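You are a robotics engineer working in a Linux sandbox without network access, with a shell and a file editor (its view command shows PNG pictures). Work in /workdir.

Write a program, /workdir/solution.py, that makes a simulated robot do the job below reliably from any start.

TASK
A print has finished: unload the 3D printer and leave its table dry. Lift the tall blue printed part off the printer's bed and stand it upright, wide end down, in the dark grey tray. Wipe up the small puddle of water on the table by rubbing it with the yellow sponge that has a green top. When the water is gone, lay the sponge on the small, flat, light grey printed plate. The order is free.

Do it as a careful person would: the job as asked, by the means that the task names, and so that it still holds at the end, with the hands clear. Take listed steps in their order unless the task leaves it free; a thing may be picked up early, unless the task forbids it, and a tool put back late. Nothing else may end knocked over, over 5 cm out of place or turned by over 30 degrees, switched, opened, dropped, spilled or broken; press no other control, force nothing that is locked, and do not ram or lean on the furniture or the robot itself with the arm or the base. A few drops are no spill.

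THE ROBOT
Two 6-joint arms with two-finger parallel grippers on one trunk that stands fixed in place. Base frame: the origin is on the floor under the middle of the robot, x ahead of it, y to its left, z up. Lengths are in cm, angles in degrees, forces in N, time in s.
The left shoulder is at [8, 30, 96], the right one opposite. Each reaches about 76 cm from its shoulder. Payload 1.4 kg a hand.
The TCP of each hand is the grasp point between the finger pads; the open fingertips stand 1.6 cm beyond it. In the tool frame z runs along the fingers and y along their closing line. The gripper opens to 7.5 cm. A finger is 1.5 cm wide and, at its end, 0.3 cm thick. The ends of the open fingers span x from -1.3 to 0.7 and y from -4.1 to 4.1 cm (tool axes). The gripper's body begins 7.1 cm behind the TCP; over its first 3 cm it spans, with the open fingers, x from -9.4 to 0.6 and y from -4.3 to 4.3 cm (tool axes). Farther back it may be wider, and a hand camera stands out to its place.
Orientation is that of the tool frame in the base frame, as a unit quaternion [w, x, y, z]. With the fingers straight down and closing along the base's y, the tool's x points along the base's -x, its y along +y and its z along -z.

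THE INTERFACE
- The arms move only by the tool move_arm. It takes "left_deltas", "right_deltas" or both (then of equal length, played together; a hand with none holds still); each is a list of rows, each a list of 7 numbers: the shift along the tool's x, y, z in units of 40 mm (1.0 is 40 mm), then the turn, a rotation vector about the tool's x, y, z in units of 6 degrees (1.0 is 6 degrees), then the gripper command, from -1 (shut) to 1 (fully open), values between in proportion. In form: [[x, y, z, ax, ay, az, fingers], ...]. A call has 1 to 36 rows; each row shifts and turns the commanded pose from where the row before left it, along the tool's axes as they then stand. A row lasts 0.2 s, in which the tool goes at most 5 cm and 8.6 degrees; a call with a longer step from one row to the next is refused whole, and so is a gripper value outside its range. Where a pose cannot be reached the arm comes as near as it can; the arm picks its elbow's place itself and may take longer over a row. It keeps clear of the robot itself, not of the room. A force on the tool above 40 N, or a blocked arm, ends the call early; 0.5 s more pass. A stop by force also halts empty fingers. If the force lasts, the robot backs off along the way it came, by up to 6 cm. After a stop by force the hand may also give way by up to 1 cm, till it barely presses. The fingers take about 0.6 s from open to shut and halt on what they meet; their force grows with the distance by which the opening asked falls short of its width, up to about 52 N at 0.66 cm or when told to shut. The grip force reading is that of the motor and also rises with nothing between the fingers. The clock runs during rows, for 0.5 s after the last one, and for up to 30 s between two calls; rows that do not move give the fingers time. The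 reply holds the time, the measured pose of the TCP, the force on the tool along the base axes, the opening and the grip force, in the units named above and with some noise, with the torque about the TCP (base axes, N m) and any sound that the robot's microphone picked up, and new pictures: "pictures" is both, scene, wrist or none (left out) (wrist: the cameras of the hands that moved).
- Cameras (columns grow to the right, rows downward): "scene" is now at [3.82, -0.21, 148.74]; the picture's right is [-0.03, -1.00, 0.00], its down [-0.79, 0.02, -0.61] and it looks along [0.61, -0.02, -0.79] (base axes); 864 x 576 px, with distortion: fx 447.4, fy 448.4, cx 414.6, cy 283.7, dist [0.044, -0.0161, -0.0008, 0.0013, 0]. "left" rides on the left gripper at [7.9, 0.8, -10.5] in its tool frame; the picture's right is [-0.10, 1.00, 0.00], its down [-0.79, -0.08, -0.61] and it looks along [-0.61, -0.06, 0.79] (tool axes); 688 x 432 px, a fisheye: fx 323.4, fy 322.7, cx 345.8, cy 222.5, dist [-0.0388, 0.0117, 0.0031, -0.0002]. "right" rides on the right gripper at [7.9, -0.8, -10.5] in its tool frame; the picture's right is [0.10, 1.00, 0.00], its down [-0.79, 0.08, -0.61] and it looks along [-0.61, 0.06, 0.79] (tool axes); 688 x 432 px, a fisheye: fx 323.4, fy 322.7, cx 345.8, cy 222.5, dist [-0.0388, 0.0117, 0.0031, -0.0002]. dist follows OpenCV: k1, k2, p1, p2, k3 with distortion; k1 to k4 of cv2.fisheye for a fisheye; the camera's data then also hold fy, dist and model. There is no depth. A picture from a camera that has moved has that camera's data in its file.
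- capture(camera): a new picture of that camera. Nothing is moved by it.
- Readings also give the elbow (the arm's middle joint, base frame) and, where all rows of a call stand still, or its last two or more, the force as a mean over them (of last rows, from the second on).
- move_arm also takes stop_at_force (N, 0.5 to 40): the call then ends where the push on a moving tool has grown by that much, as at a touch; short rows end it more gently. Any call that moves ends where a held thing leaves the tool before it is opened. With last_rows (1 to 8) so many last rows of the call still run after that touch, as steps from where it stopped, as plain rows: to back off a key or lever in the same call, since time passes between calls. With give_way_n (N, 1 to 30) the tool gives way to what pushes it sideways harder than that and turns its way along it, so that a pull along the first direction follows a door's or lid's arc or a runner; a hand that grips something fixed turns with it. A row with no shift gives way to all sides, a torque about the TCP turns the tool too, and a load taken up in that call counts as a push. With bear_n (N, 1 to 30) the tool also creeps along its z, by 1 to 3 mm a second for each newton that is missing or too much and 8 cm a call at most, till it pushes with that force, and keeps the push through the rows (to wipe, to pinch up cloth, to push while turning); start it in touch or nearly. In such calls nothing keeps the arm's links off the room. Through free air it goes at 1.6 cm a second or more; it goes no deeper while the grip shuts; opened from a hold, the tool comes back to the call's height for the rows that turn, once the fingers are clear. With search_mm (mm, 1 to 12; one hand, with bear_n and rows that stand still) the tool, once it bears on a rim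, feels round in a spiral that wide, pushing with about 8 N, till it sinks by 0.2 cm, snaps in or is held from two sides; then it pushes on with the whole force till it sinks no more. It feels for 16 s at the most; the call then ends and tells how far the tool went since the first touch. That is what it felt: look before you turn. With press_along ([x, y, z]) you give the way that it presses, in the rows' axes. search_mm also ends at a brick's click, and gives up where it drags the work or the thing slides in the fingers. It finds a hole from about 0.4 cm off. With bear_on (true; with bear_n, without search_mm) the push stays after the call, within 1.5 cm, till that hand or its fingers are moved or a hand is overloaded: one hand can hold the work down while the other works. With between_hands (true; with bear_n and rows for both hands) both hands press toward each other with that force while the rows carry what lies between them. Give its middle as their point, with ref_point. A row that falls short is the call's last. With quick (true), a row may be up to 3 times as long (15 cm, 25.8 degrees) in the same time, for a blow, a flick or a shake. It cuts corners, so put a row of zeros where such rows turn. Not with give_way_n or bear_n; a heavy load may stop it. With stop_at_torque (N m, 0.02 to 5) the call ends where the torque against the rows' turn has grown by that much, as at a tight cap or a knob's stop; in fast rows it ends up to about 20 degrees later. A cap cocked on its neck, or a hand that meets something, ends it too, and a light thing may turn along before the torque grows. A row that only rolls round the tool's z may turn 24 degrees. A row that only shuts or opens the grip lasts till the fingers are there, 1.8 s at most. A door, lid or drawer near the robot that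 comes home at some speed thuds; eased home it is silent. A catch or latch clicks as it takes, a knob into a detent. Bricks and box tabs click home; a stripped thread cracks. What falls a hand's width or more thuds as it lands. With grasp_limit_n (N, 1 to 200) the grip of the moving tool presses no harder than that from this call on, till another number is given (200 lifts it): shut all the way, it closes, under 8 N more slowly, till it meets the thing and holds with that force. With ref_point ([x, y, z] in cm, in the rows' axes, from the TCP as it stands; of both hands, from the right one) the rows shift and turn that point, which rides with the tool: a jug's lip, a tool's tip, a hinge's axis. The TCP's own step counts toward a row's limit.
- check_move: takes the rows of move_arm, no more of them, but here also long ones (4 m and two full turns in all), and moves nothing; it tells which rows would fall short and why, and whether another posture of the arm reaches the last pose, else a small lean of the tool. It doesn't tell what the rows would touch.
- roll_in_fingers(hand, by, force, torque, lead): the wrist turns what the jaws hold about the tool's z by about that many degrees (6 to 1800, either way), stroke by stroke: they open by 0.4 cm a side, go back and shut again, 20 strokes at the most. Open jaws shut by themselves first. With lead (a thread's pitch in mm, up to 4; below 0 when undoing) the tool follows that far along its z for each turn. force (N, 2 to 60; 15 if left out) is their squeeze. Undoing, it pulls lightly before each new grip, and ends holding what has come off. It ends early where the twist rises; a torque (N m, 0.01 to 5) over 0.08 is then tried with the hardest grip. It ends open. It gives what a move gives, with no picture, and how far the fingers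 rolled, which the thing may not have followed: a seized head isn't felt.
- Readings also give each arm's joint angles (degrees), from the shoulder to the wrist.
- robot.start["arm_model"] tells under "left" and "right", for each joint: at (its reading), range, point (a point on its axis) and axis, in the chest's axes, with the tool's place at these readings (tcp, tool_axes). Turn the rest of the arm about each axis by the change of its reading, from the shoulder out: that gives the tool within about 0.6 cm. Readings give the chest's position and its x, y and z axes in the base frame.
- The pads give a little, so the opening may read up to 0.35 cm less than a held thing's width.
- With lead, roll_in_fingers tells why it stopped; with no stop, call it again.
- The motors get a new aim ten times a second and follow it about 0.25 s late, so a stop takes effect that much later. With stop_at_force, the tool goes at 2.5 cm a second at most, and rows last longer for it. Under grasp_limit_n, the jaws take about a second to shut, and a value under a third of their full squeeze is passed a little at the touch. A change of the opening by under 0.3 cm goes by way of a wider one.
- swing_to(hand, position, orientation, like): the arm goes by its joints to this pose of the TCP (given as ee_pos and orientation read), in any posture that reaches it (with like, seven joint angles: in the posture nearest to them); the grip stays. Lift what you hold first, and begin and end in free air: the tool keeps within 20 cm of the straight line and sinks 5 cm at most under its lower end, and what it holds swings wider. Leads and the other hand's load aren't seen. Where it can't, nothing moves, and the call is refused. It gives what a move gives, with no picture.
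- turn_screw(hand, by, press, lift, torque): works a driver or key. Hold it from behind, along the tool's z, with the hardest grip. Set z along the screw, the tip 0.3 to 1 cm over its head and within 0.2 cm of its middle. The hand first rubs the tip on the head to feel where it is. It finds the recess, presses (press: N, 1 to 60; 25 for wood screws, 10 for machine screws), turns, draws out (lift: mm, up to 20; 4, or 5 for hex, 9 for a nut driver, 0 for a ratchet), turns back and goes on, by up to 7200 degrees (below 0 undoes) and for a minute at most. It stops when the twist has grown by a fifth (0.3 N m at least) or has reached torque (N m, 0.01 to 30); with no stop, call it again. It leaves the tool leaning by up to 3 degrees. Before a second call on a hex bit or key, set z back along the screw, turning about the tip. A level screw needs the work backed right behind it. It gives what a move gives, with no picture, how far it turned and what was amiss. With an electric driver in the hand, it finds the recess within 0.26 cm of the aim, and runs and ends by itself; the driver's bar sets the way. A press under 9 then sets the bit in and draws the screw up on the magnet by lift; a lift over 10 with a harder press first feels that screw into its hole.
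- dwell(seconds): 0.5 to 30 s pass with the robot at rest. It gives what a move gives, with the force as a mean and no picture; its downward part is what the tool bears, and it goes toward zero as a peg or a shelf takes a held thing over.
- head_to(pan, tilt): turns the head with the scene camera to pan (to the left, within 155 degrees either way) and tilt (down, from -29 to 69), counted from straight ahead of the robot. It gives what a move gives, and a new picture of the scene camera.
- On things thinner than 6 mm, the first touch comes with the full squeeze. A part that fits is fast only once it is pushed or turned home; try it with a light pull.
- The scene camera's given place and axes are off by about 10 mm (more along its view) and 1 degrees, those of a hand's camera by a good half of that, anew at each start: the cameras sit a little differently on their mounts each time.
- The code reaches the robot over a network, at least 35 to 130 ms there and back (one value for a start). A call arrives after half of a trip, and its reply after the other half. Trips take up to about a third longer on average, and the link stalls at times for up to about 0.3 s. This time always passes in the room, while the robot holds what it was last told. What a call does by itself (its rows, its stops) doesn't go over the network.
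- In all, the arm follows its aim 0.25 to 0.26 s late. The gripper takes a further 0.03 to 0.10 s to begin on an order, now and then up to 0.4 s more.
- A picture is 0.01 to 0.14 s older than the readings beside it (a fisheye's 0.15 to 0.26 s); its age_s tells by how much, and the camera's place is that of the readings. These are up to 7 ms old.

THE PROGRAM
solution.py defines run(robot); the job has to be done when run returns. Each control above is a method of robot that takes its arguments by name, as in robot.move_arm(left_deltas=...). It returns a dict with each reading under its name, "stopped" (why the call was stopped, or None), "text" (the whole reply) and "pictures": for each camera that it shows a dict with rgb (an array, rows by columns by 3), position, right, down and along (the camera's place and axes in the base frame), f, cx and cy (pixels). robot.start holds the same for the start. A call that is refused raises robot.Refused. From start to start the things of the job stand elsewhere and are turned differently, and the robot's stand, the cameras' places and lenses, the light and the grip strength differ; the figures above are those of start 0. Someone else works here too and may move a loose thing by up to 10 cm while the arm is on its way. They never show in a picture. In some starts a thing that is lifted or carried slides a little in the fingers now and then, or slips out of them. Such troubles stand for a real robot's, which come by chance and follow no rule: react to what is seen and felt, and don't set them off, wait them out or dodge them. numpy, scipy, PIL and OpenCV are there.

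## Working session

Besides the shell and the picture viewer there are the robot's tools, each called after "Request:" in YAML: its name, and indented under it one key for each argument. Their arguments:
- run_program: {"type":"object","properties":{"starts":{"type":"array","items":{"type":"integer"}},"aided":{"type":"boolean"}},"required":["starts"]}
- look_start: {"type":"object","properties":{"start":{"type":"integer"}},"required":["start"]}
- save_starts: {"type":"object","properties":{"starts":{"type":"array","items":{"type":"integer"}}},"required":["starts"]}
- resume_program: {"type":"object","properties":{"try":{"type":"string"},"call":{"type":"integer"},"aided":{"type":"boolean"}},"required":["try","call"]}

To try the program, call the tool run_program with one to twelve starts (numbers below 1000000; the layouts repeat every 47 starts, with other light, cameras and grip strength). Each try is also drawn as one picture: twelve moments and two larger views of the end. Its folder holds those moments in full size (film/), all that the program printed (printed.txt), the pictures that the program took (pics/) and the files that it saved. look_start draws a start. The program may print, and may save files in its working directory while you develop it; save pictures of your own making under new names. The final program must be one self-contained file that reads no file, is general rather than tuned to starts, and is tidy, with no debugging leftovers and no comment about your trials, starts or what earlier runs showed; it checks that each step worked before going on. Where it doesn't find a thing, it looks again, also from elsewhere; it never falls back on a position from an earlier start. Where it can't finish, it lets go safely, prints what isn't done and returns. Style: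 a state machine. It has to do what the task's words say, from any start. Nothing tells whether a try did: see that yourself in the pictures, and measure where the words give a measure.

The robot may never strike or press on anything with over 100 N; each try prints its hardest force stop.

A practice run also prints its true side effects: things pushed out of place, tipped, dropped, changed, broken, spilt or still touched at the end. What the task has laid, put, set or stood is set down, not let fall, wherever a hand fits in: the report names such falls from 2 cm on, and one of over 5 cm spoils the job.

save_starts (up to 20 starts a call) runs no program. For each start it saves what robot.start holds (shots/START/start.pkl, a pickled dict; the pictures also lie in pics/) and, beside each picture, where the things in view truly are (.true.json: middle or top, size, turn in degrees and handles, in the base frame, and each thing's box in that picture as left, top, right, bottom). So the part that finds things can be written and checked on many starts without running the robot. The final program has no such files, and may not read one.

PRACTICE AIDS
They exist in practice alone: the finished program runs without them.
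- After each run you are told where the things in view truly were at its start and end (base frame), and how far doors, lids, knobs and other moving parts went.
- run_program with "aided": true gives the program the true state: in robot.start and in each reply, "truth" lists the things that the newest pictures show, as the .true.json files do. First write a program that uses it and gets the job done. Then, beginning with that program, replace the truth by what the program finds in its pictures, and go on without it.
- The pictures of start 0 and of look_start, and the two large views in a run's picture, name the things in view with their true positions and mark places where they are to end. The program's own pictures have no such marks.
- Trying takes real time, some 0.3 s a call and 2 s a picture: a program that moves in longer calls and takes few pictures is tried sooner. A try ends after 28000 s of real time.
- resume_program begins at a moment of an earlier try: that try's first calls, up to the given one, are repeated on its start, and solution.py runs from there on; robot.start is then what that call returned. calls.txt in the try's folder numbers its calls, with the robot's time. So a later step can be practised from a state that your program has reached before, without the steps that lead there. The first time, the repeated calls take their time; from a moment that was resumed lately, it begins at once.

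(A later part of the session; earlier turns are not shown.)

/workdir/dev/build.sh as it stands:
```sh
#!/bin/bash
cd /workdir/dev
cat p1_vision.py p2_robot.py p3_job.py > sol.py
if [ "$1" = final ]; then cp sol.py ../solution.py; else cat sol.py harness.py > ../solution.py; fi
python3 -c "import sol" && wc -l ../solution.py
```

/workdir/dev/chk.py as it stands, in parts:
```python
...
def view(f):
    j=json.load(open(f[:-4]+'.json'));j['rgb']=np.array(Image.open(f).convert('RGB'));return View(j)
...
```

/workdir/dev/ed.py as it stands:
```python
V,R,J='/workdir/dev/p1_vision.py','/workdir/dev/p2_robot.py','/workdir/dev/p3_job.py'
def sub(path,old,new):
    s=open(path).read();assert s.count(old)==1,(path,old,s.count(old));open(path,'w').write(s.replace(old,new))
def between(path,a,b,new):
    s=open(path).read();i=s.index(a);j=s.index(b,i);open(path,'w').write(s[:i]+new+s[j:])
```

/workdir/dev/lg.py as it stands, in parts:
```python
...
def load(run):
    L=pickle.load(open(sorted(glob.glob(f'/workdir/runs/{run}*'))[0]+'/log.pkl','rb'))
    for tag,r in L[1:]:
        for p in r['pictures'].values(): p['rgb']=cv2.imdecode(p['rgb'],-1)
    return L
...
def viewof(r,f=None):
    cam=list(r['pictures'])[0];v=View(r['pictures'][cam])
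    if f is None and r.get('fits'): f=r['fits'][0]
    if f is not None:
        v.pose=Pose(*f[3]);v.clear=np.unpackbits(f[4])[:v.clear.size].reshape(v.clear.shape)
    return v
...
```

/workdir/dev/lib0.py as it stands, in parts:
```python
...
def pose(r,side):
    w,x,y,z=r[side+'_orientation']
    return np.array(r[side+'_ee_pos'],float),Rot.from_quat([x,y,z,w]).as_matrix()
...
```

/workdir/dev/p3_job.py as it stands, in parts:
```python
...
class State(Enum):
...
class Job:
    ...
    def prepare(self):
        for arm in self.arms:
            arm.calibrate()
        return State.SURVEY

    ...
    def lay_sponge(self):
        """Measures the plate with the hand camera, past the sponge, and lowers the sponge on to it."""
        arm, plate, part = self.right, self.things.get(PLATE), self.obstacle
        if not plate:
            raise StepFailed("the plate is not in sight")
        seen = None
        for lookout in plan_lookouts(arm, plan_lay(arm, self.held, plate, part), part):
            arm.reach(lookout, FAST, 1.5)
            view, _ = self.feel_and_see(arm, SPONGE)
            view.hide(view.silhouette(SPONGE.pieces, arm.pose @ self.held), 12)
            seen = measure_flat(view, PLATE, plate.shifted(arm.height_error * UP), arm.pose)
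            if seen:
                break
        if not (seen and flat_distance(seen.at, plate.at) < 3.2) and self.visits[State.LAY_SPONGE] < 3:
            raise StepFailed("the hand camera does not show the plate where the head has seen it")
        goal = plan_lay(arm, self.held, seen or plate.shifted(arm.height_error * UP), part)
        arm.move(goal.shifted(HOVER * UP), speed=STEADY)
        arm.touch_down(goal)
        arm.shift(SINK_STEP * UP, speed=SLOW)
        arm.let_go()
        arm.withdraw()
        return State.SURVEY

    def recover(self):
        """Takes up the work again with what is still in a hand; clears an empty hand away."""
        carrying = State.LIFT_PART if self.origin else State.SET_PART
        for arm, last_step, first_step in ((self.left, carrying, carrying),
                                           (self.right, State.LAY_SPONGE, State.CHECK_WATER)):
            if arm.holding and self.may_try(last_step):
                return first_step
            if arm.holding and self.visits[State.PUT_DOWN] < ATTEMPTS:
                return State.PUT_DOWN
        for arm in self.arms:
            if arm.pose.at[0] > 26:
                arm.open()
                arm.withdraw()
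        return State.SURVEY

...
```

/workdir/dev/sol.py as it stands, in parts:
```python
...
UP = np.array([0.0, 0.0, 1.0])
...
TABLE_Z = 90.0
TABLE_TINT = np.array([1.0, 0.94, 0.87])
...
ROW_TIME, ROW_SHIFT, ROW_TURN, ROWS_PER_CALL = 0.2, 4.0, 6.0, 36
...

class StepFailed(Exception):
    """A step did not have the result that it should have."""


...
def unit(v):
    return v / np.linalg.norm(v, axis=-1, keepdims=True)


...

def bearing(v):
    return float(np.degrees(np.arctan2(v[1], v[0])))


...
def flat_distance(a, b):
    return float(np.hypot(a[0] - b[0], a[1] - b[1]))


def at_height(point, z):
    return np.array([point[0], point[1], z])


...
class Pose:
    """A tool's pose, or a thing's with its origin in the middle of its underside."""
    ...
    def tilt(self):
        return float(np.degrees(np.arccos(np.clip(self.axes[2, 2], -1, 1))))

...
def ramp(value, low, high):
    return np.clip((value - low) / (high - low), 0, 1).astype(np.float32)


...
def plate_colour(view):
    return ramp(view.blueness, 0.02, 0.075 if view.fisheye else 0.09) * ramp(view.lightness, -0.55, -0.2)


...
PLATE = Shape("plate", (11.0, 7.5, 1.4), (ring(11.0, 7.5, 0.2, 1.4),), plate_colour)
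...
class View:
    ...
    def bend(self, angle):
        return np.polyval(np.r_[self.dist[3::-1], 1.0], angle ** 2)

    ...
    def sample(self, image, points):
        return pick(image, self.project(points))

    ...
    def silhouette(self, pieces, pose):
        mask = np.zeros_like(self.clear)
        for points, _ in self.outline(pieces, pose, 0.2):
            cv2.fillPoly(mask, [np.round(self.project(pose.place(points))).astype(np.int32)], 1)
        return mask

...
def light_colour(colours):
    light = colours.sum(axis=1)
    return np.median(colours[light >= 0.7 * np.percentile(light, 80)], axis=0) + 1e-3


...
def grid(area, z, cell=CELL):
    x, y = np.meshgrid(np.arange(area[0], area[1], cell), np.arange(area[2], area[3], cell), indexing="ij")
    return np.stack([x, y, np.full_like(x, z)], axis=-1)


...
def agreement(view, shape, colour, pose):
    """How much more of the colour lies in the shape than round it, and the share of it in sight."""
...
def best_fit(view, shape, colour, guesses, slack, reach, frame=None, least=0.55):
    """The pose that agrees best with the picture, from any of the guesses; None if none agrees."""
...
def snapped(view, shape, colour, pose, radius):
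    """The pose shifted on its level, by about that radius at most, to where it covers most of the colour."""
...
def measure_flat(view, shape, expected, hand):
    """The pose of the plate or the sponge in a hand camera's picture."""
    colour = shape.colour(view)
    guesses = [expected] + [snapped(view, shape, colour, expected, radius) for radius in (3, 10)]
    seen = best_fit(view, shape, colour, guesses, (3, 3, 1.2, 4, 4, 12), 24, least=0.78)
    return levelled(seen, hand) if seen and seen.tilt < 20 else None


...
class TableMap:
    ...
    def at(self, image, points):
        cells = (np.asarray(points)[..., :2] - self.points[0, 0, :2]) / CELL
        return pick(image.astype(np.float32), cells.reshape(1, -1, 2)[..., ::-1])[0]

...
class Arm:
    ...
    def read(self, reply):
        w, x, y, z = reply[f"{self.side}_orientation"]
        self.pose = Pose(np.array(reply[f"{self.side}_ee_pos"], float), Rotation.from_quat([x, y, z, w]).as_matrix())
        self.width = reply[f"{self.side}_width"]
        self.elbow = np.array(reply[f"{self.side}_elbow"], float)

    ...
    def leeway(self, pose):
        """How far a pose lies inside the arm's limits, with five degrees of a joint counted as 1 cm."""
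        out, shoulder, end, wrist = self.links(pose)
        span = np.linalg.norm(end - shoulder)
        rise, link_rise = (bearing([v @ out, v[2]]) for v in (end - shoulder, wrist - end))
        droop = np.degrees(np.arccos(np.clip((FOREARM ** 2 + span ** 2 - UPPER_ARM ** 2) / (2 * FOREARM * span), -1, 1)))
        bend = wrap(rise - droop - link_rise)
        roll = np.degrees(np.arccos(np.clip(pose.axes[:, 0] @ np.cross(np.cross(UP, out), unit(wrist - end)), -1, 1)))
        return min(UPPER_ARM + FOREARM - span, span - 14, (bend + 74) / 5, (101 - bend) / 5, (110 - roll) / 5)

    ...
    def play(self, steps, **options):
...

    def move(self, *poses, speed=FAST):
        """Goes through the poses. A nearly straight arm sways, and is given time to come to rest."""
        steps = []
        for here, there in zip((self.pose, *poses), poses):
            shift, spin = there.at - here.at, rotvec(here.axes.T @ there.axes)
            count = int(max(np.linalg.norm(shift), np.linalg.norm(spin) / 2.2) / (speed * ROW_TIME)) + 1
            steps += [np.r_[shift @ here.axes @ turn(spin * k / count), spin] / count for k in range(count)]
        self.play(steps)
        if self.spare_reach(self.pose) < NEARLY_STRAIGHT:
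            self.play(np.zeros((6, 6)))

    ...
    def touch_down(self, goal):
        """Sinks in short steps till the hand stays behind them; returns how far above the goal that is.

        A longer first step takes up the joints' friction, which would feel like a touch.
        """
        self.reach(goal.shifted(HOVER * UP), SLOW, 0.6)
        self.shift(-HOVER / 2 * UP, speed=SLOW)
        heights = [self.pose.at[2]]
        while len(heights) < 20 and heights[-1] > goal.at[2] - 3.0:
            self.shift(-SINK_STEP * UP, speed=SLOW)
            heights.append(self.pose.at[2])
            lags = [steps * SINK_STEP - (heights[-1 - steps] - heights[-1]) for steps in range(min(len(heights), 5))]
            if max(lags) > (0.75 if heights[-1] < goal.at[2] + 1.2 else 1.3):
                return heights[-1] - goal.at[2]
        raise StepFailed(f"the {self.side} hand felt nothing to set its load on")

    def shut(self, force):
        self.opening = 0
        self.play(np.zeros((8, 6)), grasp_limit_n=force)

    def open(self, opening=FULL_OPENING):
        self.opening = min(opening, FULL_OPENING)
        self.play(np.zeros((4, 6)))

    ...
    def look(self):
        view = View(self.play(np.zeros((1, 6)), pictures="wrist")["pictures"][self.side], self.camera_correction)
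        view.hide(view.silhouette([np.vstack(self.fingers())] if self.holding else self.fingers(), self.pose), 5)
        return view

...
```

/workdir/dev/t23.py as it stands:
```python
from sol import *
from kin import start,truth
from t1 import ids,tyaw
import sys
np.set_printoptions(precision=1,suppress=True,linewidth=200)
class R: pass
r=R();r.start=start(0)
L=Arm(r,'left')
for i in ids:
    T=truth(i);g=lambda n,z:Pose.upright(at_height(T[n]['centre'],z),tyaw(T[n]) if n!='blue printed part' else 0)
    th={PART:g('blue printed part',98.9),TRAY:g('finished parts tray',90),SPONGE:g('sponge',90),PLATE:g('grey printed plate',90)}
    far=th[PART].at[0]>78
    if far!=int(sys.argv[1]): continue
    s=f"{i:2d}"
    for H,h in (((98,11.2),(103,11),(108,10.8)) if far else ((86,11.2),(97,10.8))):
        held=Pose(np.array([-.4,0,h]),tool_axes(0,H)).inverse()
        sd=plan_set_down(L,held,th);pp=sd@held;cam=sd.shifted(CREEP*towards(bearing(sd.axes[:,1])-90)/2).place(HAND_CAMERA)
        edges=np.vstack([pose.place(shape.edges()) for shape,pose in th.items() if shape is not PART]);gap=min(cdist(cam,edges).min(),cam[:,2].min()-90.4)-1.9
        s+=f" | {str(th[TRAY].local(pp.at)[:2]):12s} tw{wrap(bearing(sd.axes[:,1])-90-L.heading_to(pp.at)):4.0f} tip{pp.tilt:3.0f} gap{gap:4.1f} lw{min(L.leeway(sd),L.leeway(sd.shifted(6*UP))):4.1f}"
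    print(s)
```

```bash
cd /workdir/dev; python3 - <<'E'
from ed import *
between(V,'''        points = grid((36, 66, -45, 45), TABLE_Z, 1.0)''','''    def bend(self, angle):''','''        self.balance((36, 66, -45, 45))

    def balance(self, area):
        """Takes the table's colour from what is in sight of that area."""
        points = grid(area, TABLE_Z, 1.0)
        table = self.sample(self.rgb, points)[self.sample(self.clear, points) > 0]
        sees_table = len(table) > 100
        white = light_colour(table if sees_table else self.rgb[self.clear > 0])
        self.balanced = self.rgb * np.float32(TABLE_TINT * white[0] / white if sees_table else 1)
        self.tone = np.log((self.rgb + 4) / (white + 4)).astype(np.float32)
        self.lightness = self.tone.mean(axis=2)
        self.blueness = self.tone[..., 2] - self.tone[..., 0]

''')
E
./build.sh; cat > t28.py <<'E'
from lg import *
import glob,os
from multiprocessing import Pool
def one(d):
    run=os.path.basename(d);out=[]
    try: L=load(run)
    except Exception as e: return out
    for k,(st,r) in enumerate(L):
        if st=='LAY_SPONGE' and r.get('fits'):
            for f in r['fits']:
                if f[0]=='plate' and f[1]:
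                    v=viewof(r,f);s=f'{run} {k}';e=Pose(*f[5][0]);x,y=e.at[:2]
                    for R in (0,12,16,22):
                        if R: v.balance((x-R,x+R,y-R,y+R))
                        col=PLATE.colour(v)
                        p=best_fit(v,PLATE,col,[e]+[snapped(v,PLATE,col,e,q) for q in (3,10)],(3,3,1.2,4,4,12),24,least=0.2)
                        if p is None: s+=' | none            ';continue
                        ins=v.silhouette(PLATE.pieces,p);ins=(ins>0)&(v.clear>0)
                        s+=f' | {agreement(v,PLATE,col,p)[0]:.2f} b{np.median(v.blueness[ins]):.3f} d{flat_distance(p.at,e.at):.1f}'
                    out.append(s)
    return out
with Pool(4) as P: o=sum(P.map(one,sorted(glob.glob('/workdir/runs/01[5-9]_*')+glob.glob('/workdir/runs/02*'))),[])
print('\n'.join(o))
E
OMP_NUM_THREADS=1 python3 t28.py
```

```text
1484 ../solution.py
015_start20 96 | 0.95 b0.097 d1.2 | 0.95 b0.081 d1.2 | 0.96 b0.093 d1.2 | 0.96 b0.095 d1.2
015_start22 86 | 0.95 b0.100 d1.5 | 0.96 b0.089 d1.5 | 0.95 b0.093 d1.5 | 0.95 b0.096 d1.5
015_start31 89 | 0.95 b0.092 d0.3 | 0.87 b0.070 d0.2 | 0.81 b0.066 d0.2 | 0.88 b0.071 d0.2
015_start32 103 | 0.94 b0.076 d2.1 | 0.35 b0.040 d2.2 | 0.41 b0.043 d2.2 | 0.60 b0.054 d2.2
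015_start32 106 | 0.83 b0.066 d2.2 | 0.89 b0.073 d2.2 | 0.87 b0.070 d2.2 | 0.87 b0.070 d2.2
015_start32 111 | 0.94 b0.076 d2.0 | 0.37 b0.041 d2.0 | 0.45 b0.045 d2.0 | 0.54 b0.050 d2.0
015_start32 114 | 0.96 b0.096 d2.3 | 0.95 b0.103 d2.3 | 0.95 b0.100 d2.3 | 0.95 b0.102 d2.3
015_start33 117 | 0.94 b0.097 d2.2 | 0.95 b0.088 d2.2 | 0.95 b0.091 d2.2 | 0.94 b0.097 d2.2
015_start34 93 | 0.94 b0.077 d0.3 | 0.63 b0.056 d0.3 | 0.72 b0.061 d0.3 | 0.78 b0.064 d0.3
015_start35 84 | 0.94 b0.101 d2.7 | 0.85 b0.068 d2.7 | 0.96 b0.079 d2.7 | 0.96 b0.092 d2.7
015_start4 271 | 0.95 b0.084 d1.3 | 0.57 b0.052 d1.3 | 0.62 b0.056 d1.3 | 0.78 b0.065 d1.3
016_start20 119 | 0.95 b0.098 d1.2 | 0.95 b0.080 d1.2 | 0.96 b0.089 d1.2 | 0.95 b0.094 d1.2
016_start24 87 | 0.94 b0.106 d0.6 | 0.95 b0.098 d0.6 | 0.95 b0.103 d0.6 | 0.95 b0.101 d0.6
016_start4 399 | 0.95 b0.098 d0.8 | 0.97 b0.084 d0.8 | 0.96 b0.090 d0.8 | 0.95 b0.098 d0.8
017_start24 94 | 0.94 b0.106 d0.5 | 0.95 b0.099 d0.5 | 0.94 b0.103 d0.5 | 0.94 b0.104 d0.5
017_start36 90 | 0.96 b0.099 d2.2 | 0.37 b0.041 d2.0 | 0.96 b0.090 d2.2 | 0.96 b0.098 d2.2
017_start37 97 | 0.97 b0.082 d1.8 | 0.97 b0.083 d1.8 | 0.96 b0.100 d1.8 | 0.95 b0.107 d1.8
017_start38 95 | 0.92 b0.074 d1.3 | 0.95 b0.079 d1.3 | 0.96 b0.092 d1.3 | 0.96 b0.093 d1.3
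017_start38 101 | 0.89 b0.071 d1.7 | 0.96 b0.082 d1.7 | 0.96 b0.092 d1.6 | 0.96 b0.093 d1.6
017_start39 95 | 0.96 b0.098 d2.0 | 0.40 b0.043 d1.2 | 0.92 b0.075 d2.0 | 0.96 b0.094 d2.0
017_start4 107 | 0.96 b0.084 d1.5 | 0.64 b0.056 d1.5 | 0.80 b0.065 d1.5 | 0.90 b0.072 d1.5
018_start40 83 | 0.96 b0.099 d1.2 | 0.96 b0.081 d1.2 | 0.96 b0.081 d1.2 | 0.96 b0.092 d1.2
018_start41 109 | 0.94 b0.103 d1.6 | 0.31 b0.038 d1.8 | 0.96 b0.083 d1.6 | 0.94 b0.101 d1.6
018_start42 95 | 0.87 b0.070 d0.9 | 0.66 b0.057 d0.9 | 0.78 b0.064 d0.9 | 0.87 b0.070 d0.9
018_start43 97 | 0.81 b0.066 d2.9 | 0.78 b0.065 d2.9 | 0.79 b0.065 d2.9 | 0.73 b0.061 d2.9
018_start44 85 | 0.94 b0.090 d0.4 | 0.90 b0.072 d0.4 | 0.95 b0.081 d0.4 | 0.94 b0.091 d0.4
018_start45 86 | 0.94 b0.101 d0.7 | 0.93 b0.077 d0.6 | 0.95 b0.091 d0.6 | 0.95 b0.098 d0.7
018_start46 90 | 0.94 b0.112 d1.1 | 0.94 b0.107 d1.1 | 0.94 b0.107 d1.1 | 0.94 b0.110 d1.1
019_start47 90 | 0.73 b0.099 d6.5 | 0.75 b0.092 d6.5 | 0.73 b0.096 d6.5 | 0.73 b0.097 d6.5
019_start47 131 | 0.96 b0.093 d1.1 | 0.95 b0.083 d1.1 | 0.95 b0.085 d1.1 | 0.95 b0.092 d1.1
019_start48 105 | 0.74 b0.098 d6.3 | 0.74 b0.083 d6.2 | 0.74 b0.095 d6.3 | 0.74 b0.099 d6.3
019_start49 90 | 0.93 b0.103 d11.4 | 0.93 b0.101 d11.4 | 0.93 b0.099 d11.4 | 0.93 b0.099 d11.4
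019_start50 104 | 0.93 b0.108 d9.1 | 0.93 b0.107 d9.1 | 0.92 b0.111 d9.1 | 0.92 b0.111 d9.1
019_start52 95 | 0.94 b0.094 d10.1 | 0.94 b0.100 d10.1 | 0.94 b0.101 d10.1 | 0.95 b0.097 d10.1
020_start47 117 | 0.58 b0.089 d5.2 | 0.58 b0.077 d5.2 | 0.58 b0.086 d5.3 | 0.58 b0.087 d5.2
020_start47 119 | 0.90 b0.099 d9.9 | 0.91 b0.090 d10.0 | 0.90 b0.097 d9.9 | 0.90 b0.098 d9.9
020_start47 125 | 0.96 b0.091 d0.4 | 0.95 b0.079 d0.6 | 0.95 b0.079 d0.6 | 0.96 b0.091 d0.4
020_start48 125 | 0.96 b0.096 d10.1 | 0.84 b0.069 d10.1 | 0.96 b0.084 d10.1 | 0.96 b0.096 d10.1
020_start48 131 | 0.94 b0.097 d0.9 | 0.69 b0.059 d0.9 | 0.96 b0.085 d0.9 | 0.95 b0.090 d0.9
020_start53 129 | 0.91 b0.096 d8.4 | 0.87 b0.074 d8.4 | 0.91 b0.083 d8.4 | 0.91 b0.085 d8.4
020_start53 134 | 0.95 b0.095 d1.9 | 0.62 b0.056 d1.9 | 0.95 b0.079 d1.9 | 0.96 b0.086 d1.9
020_start54 121 | none             | none             | none             | none            
020_start54 123 | 0.95 b0.098 d9.2 | 0.87 b0.070 d9.0 | 0.81 b0.067 d9.0 | 0.94 b0.083 d9.1
020_start54 129 | 0.94 b0.098 d1.8 | 0.93 b0.073 d1.8 | 0.96 b0.082 d1.8 | 0.96 b0.086 d1.8
021_start55 92 | 0.94 b0.101 d1.4 | 0.70 b0.060 d1.4 | 0.90 b0.073 d1.4 | 0.95 b0.081 d1.4
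021_start56 103 | 0.94 b0.104 d0.6 | 0.91 b0.073 d0.6 | 0.95 b0.090 d0.6 | 0.95 b0.091 d0.6
021_start57 100 | 0.95 b0.093 d2.1 | none             | none             | 0.56 b0.051 d2.2
021_start57 138 | 0.72 b0.060 d2.5 | 0.30 b0.037 d2.4 | 0.35 b0.040 d2.5 | 0.50 b0.048 d2.5
021_start57 141 | none             | none             | none             | none            
021_start57 146 | 0.71 b0.060 d2.5 | 0.34 b0.039 d2.5 | 0.31 b0.038 d2.4 | 0.48 b0.047 d2.5
021_start57 149 | none             | none             | none             | none            
021_start59 103 | 0.77 b0.085 d1.3 | 0.51 b0.062 d10.6 | 0.44 b0.065 d9.3 | 0.46 b0.067 d10.4
021_start59 105 | 0.95 b0.130 d1.2 | 0.96 b0.121 d1.2 | 0.96 b0.122 d1.2 | 0.96 b0.122 d1.2
021_start60 89 | 0.93 b0.102 d1.2 | 0.95 b0.081 d1.2 | 0.94 b0.093 d1.2 | 0.94 b0.093 d1.2
```

```bash
cd /workdir/dev; python3 - <<'E'
from ed import *
sub(V,'''        self.balance((36, 66, -45, 45))

    def balance(self, area):
        """Takes the table's colour from what is in sight of that area."""
        points = grid(area, TABLE_Z, 1.0)
''','''        points = grid((36, 66, -45, 45), TABLE_Z, 1.0)
''')
sub('t28.py','''for R in (0,12,16,22):
                        if R: v.balance((x-R,x+R,y-R,y+R))''','''for R in (0,9,12):
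                        if R:
                            pts=grid((36,66,-45,45),TABLE_Z,1.0);ok=(v.sample(v.clear,pts)>0)&(np.linalg.norm(pts-at_height(e.at,90),axis=-1)>R)
                            tb=v.sample(v.rgb,pts)[ok];w=light_colour(tb if len(tb)>100 else v.rgb[v.clear>0])
                            v.tone=np.log((v.rgb+4)/(w+4)).astype(np.float32);v.lightness=v.tone.mean(2);v.blueness=v.tone[...,2]-v.tone[...,0]''')
E
./build.sh; OMP_NUM_THREADS=1 python3 t28.py | awk '$4<0.92 || $8<0.92 || $12<0.92'
```

```text
1480 ../solution.py
015_start32 106 | 0.83 b0.066 d2.2 | 0.84 b0.067 d2.2 | 0.81 b0.064 d2.2
017_start38 101 | 0.89 b0.071 d1.7 | 0.96 b0.099 d1.6 | 0.95 b0.103 d1.6
018_start42 95 | 0.87 b0.070 d0.9 | 0.95 b0.101 d0.9 | 0.95 b0.099 d0.9
018_start43 97 | 0.81 b0.066 d2.9 | 0.94 b0.096 d2.9 | 0.93 b0.102 d2.9
019_start47 90 | 0.73 b0.099 d6.5 | 0.73 b0.098 d6.5 | 0.73 b0.098 d6.5
019_start48 105 | 0.74 b0.098 d6.3 | 0.74 b0.100 d6.3 | 0.74 b0.100 d6.3
020_start47 117 | 0.58 b0.089 d5.2 | 0.58 b0.090 d5.2 | 0.58 b0.097 d5.2
020_start47 119 | 0.90 b0.099 d9.9 | 0.89 b0.101 d9.9 | 0.93 b0.100 d10.0
020_start53 129 | 0.91 b0.096 d8.4 | 0.91 b0.101 d8.4 | 0.91 b0.106 d8.4
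020_start54 121 | none             | none             | none            
021_start57 138 | 0.72 b0.060 d2.5 | 0.97 b0.095 d2.5 | 0.96 b0.101 d2.5
021_start57 141 | none             | none             | none            
021_start57 146 | 0.71 b0.060 d2.5 | 0.97 b0.094 d2.4 | 0.96 b0.105 d2.4
021_start57 149 | none             | none             | none            
021_start59 103 | 0.77 b0.085 d1.3 | 0.77 b0.087 d1.3 | 0.75 b0.092 d1.4
```

```bash
cd /workdir/dev; python3 - <<'E'
from ed import *
sub(V,'''        points = grid((36, 66, -45, 45), TABLE_Z, 1.0)
        table = self.sample(self.rgb, points)[self.sample(self.clear, points) > 0]
''','''        self.balance()

    def balance(self, covered=None):
        """Takes the table's colour from what is in sight of it, leaving out a place that a thing covers."""
        points = grid((36, 66, -45, 45), TABLE_Z, 1.0)
        bare = self.sample(self.clear, points) > 0
        if covered is not None:
            bare &= np.linalg.norm(points - covered, axis=-1) > 10
        table = self.sample(self.rgb, points)[bare]
''')
sub(V,"ramp(view.blueness, 0.02, 0.075 if view.fisheye else 0.09)","ramp(view.blueness, 0.02, 0.085)")
sub(V,"ramp(view.blueness, 0.02, 0.085)","ramp(view.blueness, 0.02, 0.08 if view.fisheye else 0.09)")
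sub(J,'''            seen = measure_flat(view, PLATE''','''            view.balance(plate.at)
            seen = measure_flat(view, PLATE''')
sub(R,"while len(heights) < 20 and heights[-1]","while self.holding and len(heights) < 20 and heights[-1]")
sub(R,'hand felt nothing to set its load on','hand did not feel its load touch down')
sub(R,'''    def move(self, *poses''','''    def wait(self, seconds, **options):
        return self.play(np.zeros((round(seconds / ROW_TIME), 6)), **options)

    def move(self, *poses''')
sub(R,"self.play(np.zeros((6, 6)))","self.wait(1.2)")
sub(R,"self.play(np.zeros((8, 6)), grasp_limit_n=force)","self.wait(1.6, grasp_limit_n=force)")
sub(R,"self.play(np.zeros((4, 6)))","self.wait(0.8)")
sub(R,'self.play(np.zeros((1, 6)), pictures="wrist")','self.wait(ROW_TIME, pictures="wrist")')
sub(J,'''        carrying = State.LIFT_PART if''','''        for arm in self.arms:
            arm.wait(1.2)   # fingers that have lost their load take this long to shut
        carrying = State.LIFT_PART if''')
E
./build.sh; cd ..; grep -H "arm stopped" runs/*/trace.txt | cut -c1-200; grep -il "slip\|slid \|left the" runs/*/calls.txt | head -20
```

```text
1493 ../solution.py
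runs/008_start4/trace.txt:GRASP_PART failed: the left arm stopped: stopped in row 11 (left hand): the arm was blocked; the commanded pose is now the measured one
runs/008_start4/trace.txt:RECOVER failed: the left arm stopped: stopped in row 4 (left hand): the arm was blocked; the commanded pose is now the measured one
runs/008_start4/trace.txt:RECOVER failed: the left arm stopped: stopped in row 5 (left hand): the arm was blocked (hand on something outside); the commanded pose is now the measured one
runs/008_start4/trace.txt:GRASP_PART failed: the left arm stopped: stopped in row 11 (left hand): the arm was blocked; the commanded pose is now the measured one
runs/008_start4/trace.txt:GRASP_PART failed: the left arm stopped: stopped in row 11 (left hand): the arm was blocked; the commanded pose is now the measured one
runs/008_start4/trace.txt:GRASP_PART failed: the left arm stopped: stopped in row 2 (left hand): the arm was blocked; the commanded pose is now the measured one
runs/008_start4/trace.txt:GRASP_PART failed: the left arm stopped: stopped in row 11 (left hand): the arm was blocked; the commanded pose is now the measured one
runs/010_start22/trace.txt:LIFT_PART failed: the left arm stopped: stopped in row 8 (left hand): the arm was blocked; the commanded pose is now the measured one
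runs/010_start25/trace.txt:LIFT_PART failed: the left arm stopped: stopped in row 1 (left hand): the held thing left the tool; the commanded pose is now the measured one
runs/011_start25/trace.txt:LIFT_PART failed: the left arm stopped: stopped in row 10 (left hand): the held thing left the tool; the commanded pose is now the measured one
runs/015_start32/trace.txt:LIFT_PART failed: the left arm stopped: stopped in row 6 (left hand): the held thing left the tool; the commanded pose is now the measured one
runs/015_start4/trace.txt:GRASP_PART failed: the left arm stopped: stopped in row 6 (left hand): the arm was blocked; the commanded pose is now the measured one
runs/015_start4/trace.txt:RECOVER failed: the left arm stopped: stopped in row 4 (left hand): the arm was blocked; the commanded pose is now the measured one
runs/015_start4/trace.txt:RECOVER failed: the left arm stopped: stopped in row 7 (left hand): the arm was blocked (hand on something outside); the commanded pose is now the measured one
runs/015_start4/trace.txt:RECOVER failed: the left arm stopped: stopped in row 8 (left hand): the arm was blocked; the commanded pose is now the measured one
runs/015_start4/trace.txt:RECOVER failed: the left arm stopped: stopped in row 8 (left hand): the arm was blocked; the commanded pose is now the measured one
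runs/015_start4/trace.txt:RECOVER failed: the left arm stopped: stopped in row 7 (left hand): the arm was blocked; the commanded pose is now the measured one
runs/015_start4/trace.txt:RECOVER failed: the left arm stopped: stopped in row 8 (left hand): the arm was blocked; the commanded pose is now the measured one
runs/015_start4/trace.txt:GRASP_PART failed: the left arm stopped: stopped in row 11 (left hand): the arm was blocked; the commanded pose is now the measured one
runs/016_start20/trace.txt:LIFT_PART failed: the left arm stopped: stopped in row 7 (left hand): the held thing left the tool; the commanded pose is now the measured one
runs/016_start4/trace.txt:APPROACH_PART failed: the left arm stopped: stopped in row 2 (left hand): the arm was blocked (hand on something outside); the commanded pose is now the measured one
```

```bash
cd /workdir; for r in 010_start25 011_start25 015_start32 016_start20; do echo "--- $r"; grep -B5 -A9 "held thing left the tool; the commanded pose is now the measured one$" runs/$r/trace.txt | grep -v "fit tray\|fit sponge\|fit plate" | cut -c1-160 | head -18; done
```

```text
--- 010_start25
== LIFT_PART
  #20 t=32.8 l n=7 d=5.4 at=[ 73.85  33.52 114.4 ] hd=3 lean=77.6 w=3.03 F=[4.3, -0.1, -1.2]  
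  #21 t=33.6 l n=1 d=0.0 at=[ 73.84  33.55 114.98] hd=3 lean=78.4 w=3.03 F=[1.5, 0.0, 0.8] PIC 
    fit blue part hand: mid [ 74.09  33.37 108.46] yaw -0 tilt [-1. -4.] agr 0.96/0.75 truth [73.4, 33.3, 106.6] -90.0 2
  #22 t=35.0 l n=3 d=2.3 at=[ 72.27  33.46 114.65] hd=3 lean=75.7 w=2.18 F=[14.2, -0.1, 3.1]  
  #23 t=36.1 l n=1 d=0.0 at=[ 72.19  33.41 117.11] hd=3 lean=79.2 w=0.0 F=[-3.1, 0.8, -0.9] PIC stopped in row 1 (left hand): the held thing left the tool; the 
LIFT_PART failed: the left arm stopped: stopped in row 1 (left hand): the held thing left the tool; the commanded pose is now the measured one
== RECOVER
  #24 t=37.9 l n=4 d=0.0 at=[ 72.2   33.38 117.13] hd=3 lean=79.2 w=7.51 F=[0.5, -0.1, 0.1]  
  #25 t=39.9 l n=7 d=11.0 at=[ 61.34  32.89 116.78] hd=3 lean=78.5 w=7.51 F=[6.7, 0.8, 3.0]  
  #26 t=42.4 l n=10 d=30.0 at=[ 34.22  33.06 102.97] hd=0 lean=41.2 w=7.51 F=[3.1, -0.5, 1.4]  
== SURVEY
  #27 t=44.8 l n=9 d=25.3 at=[ 20.94  55.92 103.15] hd=59 lean=19.9 w=7.51 F=[-2.4, -3.6, -4.3]  
  #28 t=45.9 head_to {'pan': 0, 'tilt': 47}
    fit blue part head: mid [ 74.35  34.24 105.8 ] yaw -0 tilt [0. 0.] agr 0.84/1.00 truth [73.3, 33.3, 106.0] -92.0 5
--- 011_start25
    held at [11.46  0.39  1.15] lean 84.5
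== LIFT_PART
  #20 t=33.3 l n=8 d=5.0 at=[ 75.24  33.47 115.48] hd=3 lean=84.9 w=3.06 F=[-13.4, -1.2, -6.2]  
  #21 t=34.1 l n=1 d=0.0 at=[ 75.23  33.47 115.53] hd=3 lean=84.9 w=3.06 F=[-8.5, -1.7, -3.8] PIC 
    fit blue part hand: mid [ 75.26  33.44 111.09] yaw 0 tilt [ 0.4 -1.6] agr 0.96/0.68 truth [75.5, 33.3, 109.8] -90.0 2
  #22 t=36.6 l n=13 d=14.1 at=[ 67.45  33.16 117.08] hd=3 lean=84.6 w=0.0 F=[-6.8, -0.5, -3.8]  stopped in row 10 (left hand): the held thing left the tool; the
LIFT_PART failed: the left arm stopped: stopped in row 10 (left hand): the held thing left the tool; the commanded pose is now the measured one
== RECOVER
  #23 t=38.4 l n=4 d=0.0 at=[ 67.51  33.13 117.26] hd=3 lean=84.8 w=7.51 F=[-1.6, 0.1, 0.8]  
  #24 t=40.4 l n=7 d=11.0 at=[ 57.01  32.62 116.44] hd=3 lean=83.7 w=7.51 F=[4.6, 0.8, 3.2]  
  #25 t=42.7 l n=9 d=26.0 at=[ 33.87  33.13 103.12] hd=0 lean=41.0 w=7.51 F=[0.9, 0.0, 0.3]  
== SURVEY
  #26 t=45.2 l n=9 d=25.1 at=[ 21.01  55.75 103.03] hd=59 lean=20.0 w=7.51 F=[-1.5, -0.2, 0.1]  
  #27 t=46.2 head_to {'pan': 0, 'tilt': 47}
    fit blue part head: mid [ 74.16  33.32 105.8 ] yaw -0 tilt [0. 0.] agr 0.84/1.00 truth [73.1, 32.5, 106.0] -90.0 6
--- 015_start32
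    held at [11.43  0.4   0.61] lean 85.5
== LIFT_PART
  #22 t=35.9 l n=8 d=6.1 at=[ 75.26  33.85 113.1 ] hd=3 lean=87.6 w=3.04 F=[11.5, -0.1, 1.1]  
  #23 t=36.7 l n=1 d=0.0 at=[ 75.27  33.8  113.09] hd=3 lean=87.6 w=3.04 F=[3.7, 0.0, -2.4] PIC 
    fit blue part hand: mid [ 75.27  33.85 108.7 ] yaw 0 tilt [ 0.7 -1.5] agr 0.96/0.69 truth [75.3, 33.6, 108.5] -90.0 2
  #24 t=38.8 l n=6 d=4.8 at=[ 73.74  33.59 118.53] hd=3 lean=92.5 w=0.0 F=[-7.3, -0.6, -4.4]  stopped in row 6 (left hand): the held thing left the tool; the co
LIFT_PART failed: the left arm stopped: stopped in row 6 (left hand): the held thing left the tool; the commanded pose is now the measured one
== RECOVER
  #25 t=41.2 l n=4 d=0.0 at=[ 73.73  33.61 118.55] hd=3 lean=92.5 w=7.49 F=[-0.1, 0.0, -0.1]  
  #26 t=43.2 l n=7 d=11.0 at=[ 63.13  33.01 118.05] hd=3 lean=92.0 w=7.49 F=[6.8, 0.9, 2.9]  
  #27 t=46.1 l n=11 d=31.7 at=[ 34.28  33.15 103.39] hd=0 lean=41.3 w=7.49 F=[3.7, -1.3, 1.5]  
== SURVEY
  #28 t=48.5 l n=9 d=25.3 at=[ 20.86  55.85 102.48] hd=59 lean=19.9 w=7.49 F=[-0.5, -3.5, -2.5]  
  #29 t=49.6 head_to {'pan': 0, 'tilt': 47}
    fit blue part head: mid [ 74.56  33.25 105.8 ] yaw -0 tilt [0. 0.] agr 0.83/1.00 truth [75.1, 33.9, 105.9] -90.0 4
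--- 016_start20
== LIFT_PART
  #25 t=42.8 l n=8 d=6.1 at=[ 81.65  28.69 110.84] hd=-1 lean=104.4 w=3.07 F=[7.9, 0.0, -0.2]  
  #26 t=44.6 l n=6 d=0.0 at=[ 81.65  28.73 110.88] hd=-1 lean=104.4 w=3.07 F=[4.7, 0.7, -2.1]  
  #27 t=45.4 l n=1 d=0.0 at=[ 81.65  28.72 110.89] hd=-1 lean=104.4 w=3.07 F=[4.7, 1.0, -1.8] PIC 
    fit blue part hand: mid [ 82.34  28.69 104.76] yaw -0 tilt [1.  1.7] agr 0.96/0.83 truth [80.6, 28.6, 106.2] -89.0 1
  #28 t=47.6 l n=7 d=5.2 at=[ 80.22  28.81 116.42] hd=-1 lean=109.5 w=0.0 F=[-1.7, 0.9, -0.3]  stopped in row 7 (left hand): the held thing left the tool; the c
LIFT_PART failed: the left arm stopped: stopped in row 7 (left hand): the held thing left the tool; the commanded pose is now the measured one
== RECOVER
  #29 t=49.4 l n=4 d=0.0 at=[ 80.22  28.8  116.47] hd=-1 lean=109.5 w=7.49 F=[-1.8, 0.2, -0.5]  
  #30 t=51.4 l n=7 d=11.0 at=[ 69.53  28.94 115.07] hd=-1 lean=108.0 w=7.49 F=[6.3, 0.9, -1.4]  
  #31 t=54.3 l n=12 d=35.6 at=[ 34.24  32.92 103.36] hd=0 lean=41.7 w=7.49 F=[0.6, -1.7, -1.5]  
== SURVEY
  #32 t=56.7 l n=9 d=25.5 at=[ 21.    55.99 103.11] hd=59 lean=20.4 w=7.49 F=[-2.1, -5.4, -4.7]  
  #33 t=57.8 head_to {'pan': 0, 'tilt': 47}
    fit blue part head: mid [ 80.25  28.54 105.8 ] yaw -0 tilt [-0. -0.] agr 0.71/1.00 truth [80.2, 28.4, 105.8] -86.0 0
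```

```bash
cd /workdir/dev; ./build.sh final; python3 -m pyflakes sol.py 2>&1 | head; awk 'length>120{print FILENAME": "FNR": "length}' sol.py; python3 - <<'E'
import ast,re,collections
s=open('sol.py').read();t=ast.parse(s)
names=set()
for n in ast.walk(t):
    if isinstance(n,(ast.FunctionDef,ast.ClassDef)): names.add(n.name)
    if isinstance(n,ast.Name) and isinstance(n.ctx,ast.Store): names.add(n.id)
    if isinstance(n,ast.Attribute) and isinstance(n.ctx,ast.Store): names.add(n.attr)
    if isinstance(n,ast.alias): names.add(n.asname or n.name)
    if isinstance(n,ast.arg): names.add(n.arg)
print([n for n in sorted(names) if len(re.findall(r'\b'+re.escape(n)+r'\b',s))<2])
for f in ast.walk(t):
    if isinstance(f,ast.FunctionDef):
        st={n.id for n in ast.walk(f) if isinstance(n,ast.Name) and isinstance(n.ctx,ast.Store)}|{a.arg for a in f.args.args}
        ld={n.id for n in ast.walk(f) if isinstance(n,ast.Name) and isinstance(n.ctx,ast.Load)}
        if st-ld-{'_','self'}: print(f.name,st-ld-{'_','self'})
E
grep -n "truth\|open(\"\|pickle\|sleep" sol.py; grep -n "#" sol.py | cut -c1-150 | sed -n 1,70p
```

```text
1391 ../solution.py
python3.13: No module named pyflakes
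sol.py: 665: 121
['__matmul__', 'approach_part', 'check_water', 'fetch_part', 'grasp_part', 'grasp_sponge', 'lay_sponge', 'lift_part', 'prepare', 'put_down', 'recover', 'set_part', 'survey', 'tip_sponge']
21:# The workplace
25:WORK_AREA = (24.0, 88.0, -68.0, 58.0)   # x from, x to, y from, y to
26:FREE_TABLE_END = 79.0                   # x beyond which machines stand
27:CELL = 0.25                             # grid of the views from above
30:PART_MIDDLE = 5.3                       # height of the middle of the part's outline
32:# The robot; points are in tool axes
34:LEAST_SPARE, NEARLY_STRAIGHT = 0.7, 2.0  # reach to spare; with less the arm sways and gains nothing
36:FINGERTIP = np.array([0.7, 3.9, 1.6])   # of the open hand
37:HAND_CAMERA = np.array([[7.9, 0.0, -11.0], [8.1, 0.0, -12.5]])     # balls that cover it
43:# The job
44:FAST, STEADY, SLOW, GENTLE = 16.0, 9.0, 4.0, 1.5    # cm/s
45:HOVER, SINK_STEP = 6.0, 0.6             # a load is set down from this height, in such steps
49:GRIP_DEPTH = (-0.7, 1.15)               # how far beyond the TCP the stem's axis may lie
50:PART_LIFT, DRAW_OUT = 4.0, 14.0         # the part's way out of the printer
51:CREEP = 0.8                             # how far the soft arm gives way outward as its load touches down
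53:SPONGE_HOLD_WIDTH = 2.8                 # a narrower grip has the sponge only by its edge or on its side
55:PUDDLE_AREA, DROP_AREA = 9.0, 0.8       # least wet areas in cm2, before and after wiping
57:ATTEMPTS, SETBACKS = 6, 20              # tries at one step, and failed steps in all
64:# ---------------------------------------------------------------- geometry
150:# ---------------------------------------------------------------- the things' shapes and colours
199:    size: tuple     # length, width, height
200:    pieces: tuple   # the corners of the convex pieces that have its colour
201:    colour: object  # view -> how well each pixel matches, 0 to 1
224:BED_EDGE = slab(2.0, 12.0, 4.0, 0.1) + [-5.0, 0.0, -2.7]    # with its clip, as it lies from the part on the bed
227:# ---------------------------------------------------------------- pictures
363:# ---------------------------------------------------------------- finding things
467:        if share > 1.2:     # it may touch something of its own colour
607:# ---------------------------------------------------------------- the robot
618:        self.height_error = 0.0     # how much too high the readings are, as found at the last grip
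619:        self.lean_error = 0.0       # and how much too level
841:# ---------------------------------------------------------------- choosing poses
1008:# ---------------------------------------------------------------- the job
1036:        self.things = {}        # shape -> pose, as last seen
1037:        self.obstacle = None    # the tall part's last known pose, which the right arm keeps clear of
1038:        self.target = None      # the part's pose as the hand that goes for it has measured it
1039:        self.origin = None      # where that hand has gripped the part, till the part is clear of that place
1040:        self.held = None        # the pose in tool axes of what is being carried
1041:        self.view = None        # the last picture of the whole table, and its map
1043:        self.puddle = None      # where the water was first seen
1044:        self.water = None       # the points that were wet at the last look
1061:    # -------- seeing
1109:    # -------- states
1169:            if not seen:    # the bed's edge hides the part from a hand that is too low
1362:            arm.wait(1.2)   # fingers that have lost their load take this long to shut
```

```bash
cd /workdir/dev; python3 - <<'E'
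from ed import *
sub(R,'''        droop = np.degrees(np.arccos(np.clip((FOREARM ** 2 + span ** 2 - UPPER_ARM ** 2) / (2 * FOREARM * span), -1, 1)))
''','''        droop = arccos((FOREARM ** 2 + span ** 2 - UPPER_ARM ** 2) / (2 * FOREARM * span))
''')
sub(R,"roll = np.degrees(np.arccos(np.clip(pose.axes[:, 0] @ np.cross(np.cross(UP, out), unit(wrist - end)), -1, 1)))","roll = arccos(pose.axes[:, 0] @ np.cross(np.cross(UP, out), unit(wrist - end)))")
sub(V,"return float(np.degrees(np.arccos(np.clip(self.axes[2, 2], -1, 1))))","return arccos(self.axes[2, 2])")
sub(V,'''def bearing(v):''','''def arccos(cosine):
    return float(np.degrees(np.arccos(np.clip(cosine, -1, 1))))


def bearing(v):''')
between(V,"# The workplace","class StepFailed",'''# The workplace
TABLE_Z = 90.0
TABLE_TINT = np.array([1.0, 0.94, 0.87])
BED_Z = TABLE_Z + 8.9
WORK_AREA = (24.0, 88.0, -68.0, 58.0)       # x from, x to, y from, y to
FREE_TABLE_END = 79.0                       # x beyond which machines stand
CELL = 0.25                                 # grid of the views from above
TRAY_FLOOR = 0.4
STEM_RADIUS = 1.55
PART_MIDDLE = 5.3                           # height of the middle of the part's outline

# The robot; points are in tool axes
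UPPER_ARM, FOREARM, WRIST_LINK = 26.4, 25.2, 7.4
LEAST_SPARE = 0.7                           # reach to spare, below which stretching gains nothing
NEARLY_STRAIGHT = 2.0                       # and below which the arm sways
WRIST = np.array([-4.4, 0.0, -16.6])
FINGERTIP = np.array([0.7, 3.9, 1.6])       # of the open hand
HAND_CAMERA = np.array([[7.9, 0.0, -11.0], [8.1, 0.0, -12.5]])
HAND_CAMERA_RADIUS = 1.9                    # of the balls round those points that cover the camera
FULL_OPENING = 7.5
ROW_TIME, ROW_SHIFT, ROW_TURN, ROWS_PER_CALL = 0.2, 4.0, 6.0, 36
HEAD_ANGLES = ((0, 47), (-22, 52), (22, 42), (0, 62))

# The job; speeds are in cm/s, forces in N and areas in cm2
FAST, STEADY, SLOW, GENTLE = 16.0, 9.0, 4.0, 1.5
HOVER, SINK_STEP = 6.0, 0.6                 # a load is set down from this height, in such steps
TRAVEL_Z = TABLE_Z + 13.0
PART_GRIP_HEIGHT, PART_FETCH_HEIGHT = 11.2, 7.8
PART_GRIP_LEAN = (72, 104)
GRIP_DEPTH = (-0.7, 1.15)                   # how far beyond the TCP the stem's axis may lie
PART_LIFT, DRAW_OUT = 4.0, 14.0             # the part's way out of the printer
CREEP = 0.8                                 # how far the soft arm gives way outward as its load touches down
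SPONGE_GRIP_HEIGHT = 2.2
SPONGE_HOLD_WIDTH = 2.8                     # a narrower grip has the sponge only by its edge or on its side
PART_GRIP_FORCE, PINCH_FORCE, SPONGE_GRIP_FORCE = 200, 15, 12
PUDDLE_AREA, DROP_AREA = 9.0, 0.8           # least wet areas, before and after wiping
WIPE_RADIUS = 11.0                          # how far from the puddle drops are looked for
ATTEMPTS, SETBACKS = 6, 20                  # tries at one step, and failed steps in all


''')
E
./build.sh final; awk 'length>120{print FILENAME": "FNR": "length}' sol.py; cmp sol.py ../solution.py && echo same; python3 t23.py 1 | diff - /tmp/a1 && echo plans-unchanged; tail -5 ../solution.py
```

```text
1396 ../solution.py
same
plans-unchanged
        return State.SURVEY


def run(robot):
    Job(robot).run()
```

Request:
run_program:
  starts: [11]

```text
start 11: the simulator could not run this start; take another
```

```bash
python3 -c "
import random
r=random.Random(2312);ls=[l for l in range(47) if l!=11];r.shuffle(ls)
n=[l+47*r.randrange(3,20000) for l in ls]
for i in range(0,46,12): print(n[i:i+12],[k%47 for k in n[i:i+12]])"
```

```text
[22809, 355011, 832709, 236614, 126803, 406060, 489463, 256075, 658831, 644957, 132381, 774174] [14, 20, 10, 16, 44, 27, 5, 19, 32, 23, 29, 37]
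[830253, 703206, 281213, 385049, 132204, 81278, 337830, 483055, 399979, 382409, 371162, 830377] [45, 39, 12, 25, 40, 15, 41, 36, 9, 17, 3, 28]
[433156, 274681, 10112, 457096, 857275, 228092, 256616, 819013, 487987, 612083, 233808, 639271] [4, 13, 7, 21, 42, 1, 43, 38, 33, 2, 30, 24]
[171725, 462817, 767160, 641901, 583652, 165458, 645533, 797872, 684821, 78348] [34, 8, 26, 22, 6, 18, 35, 0, 31, 46]
```

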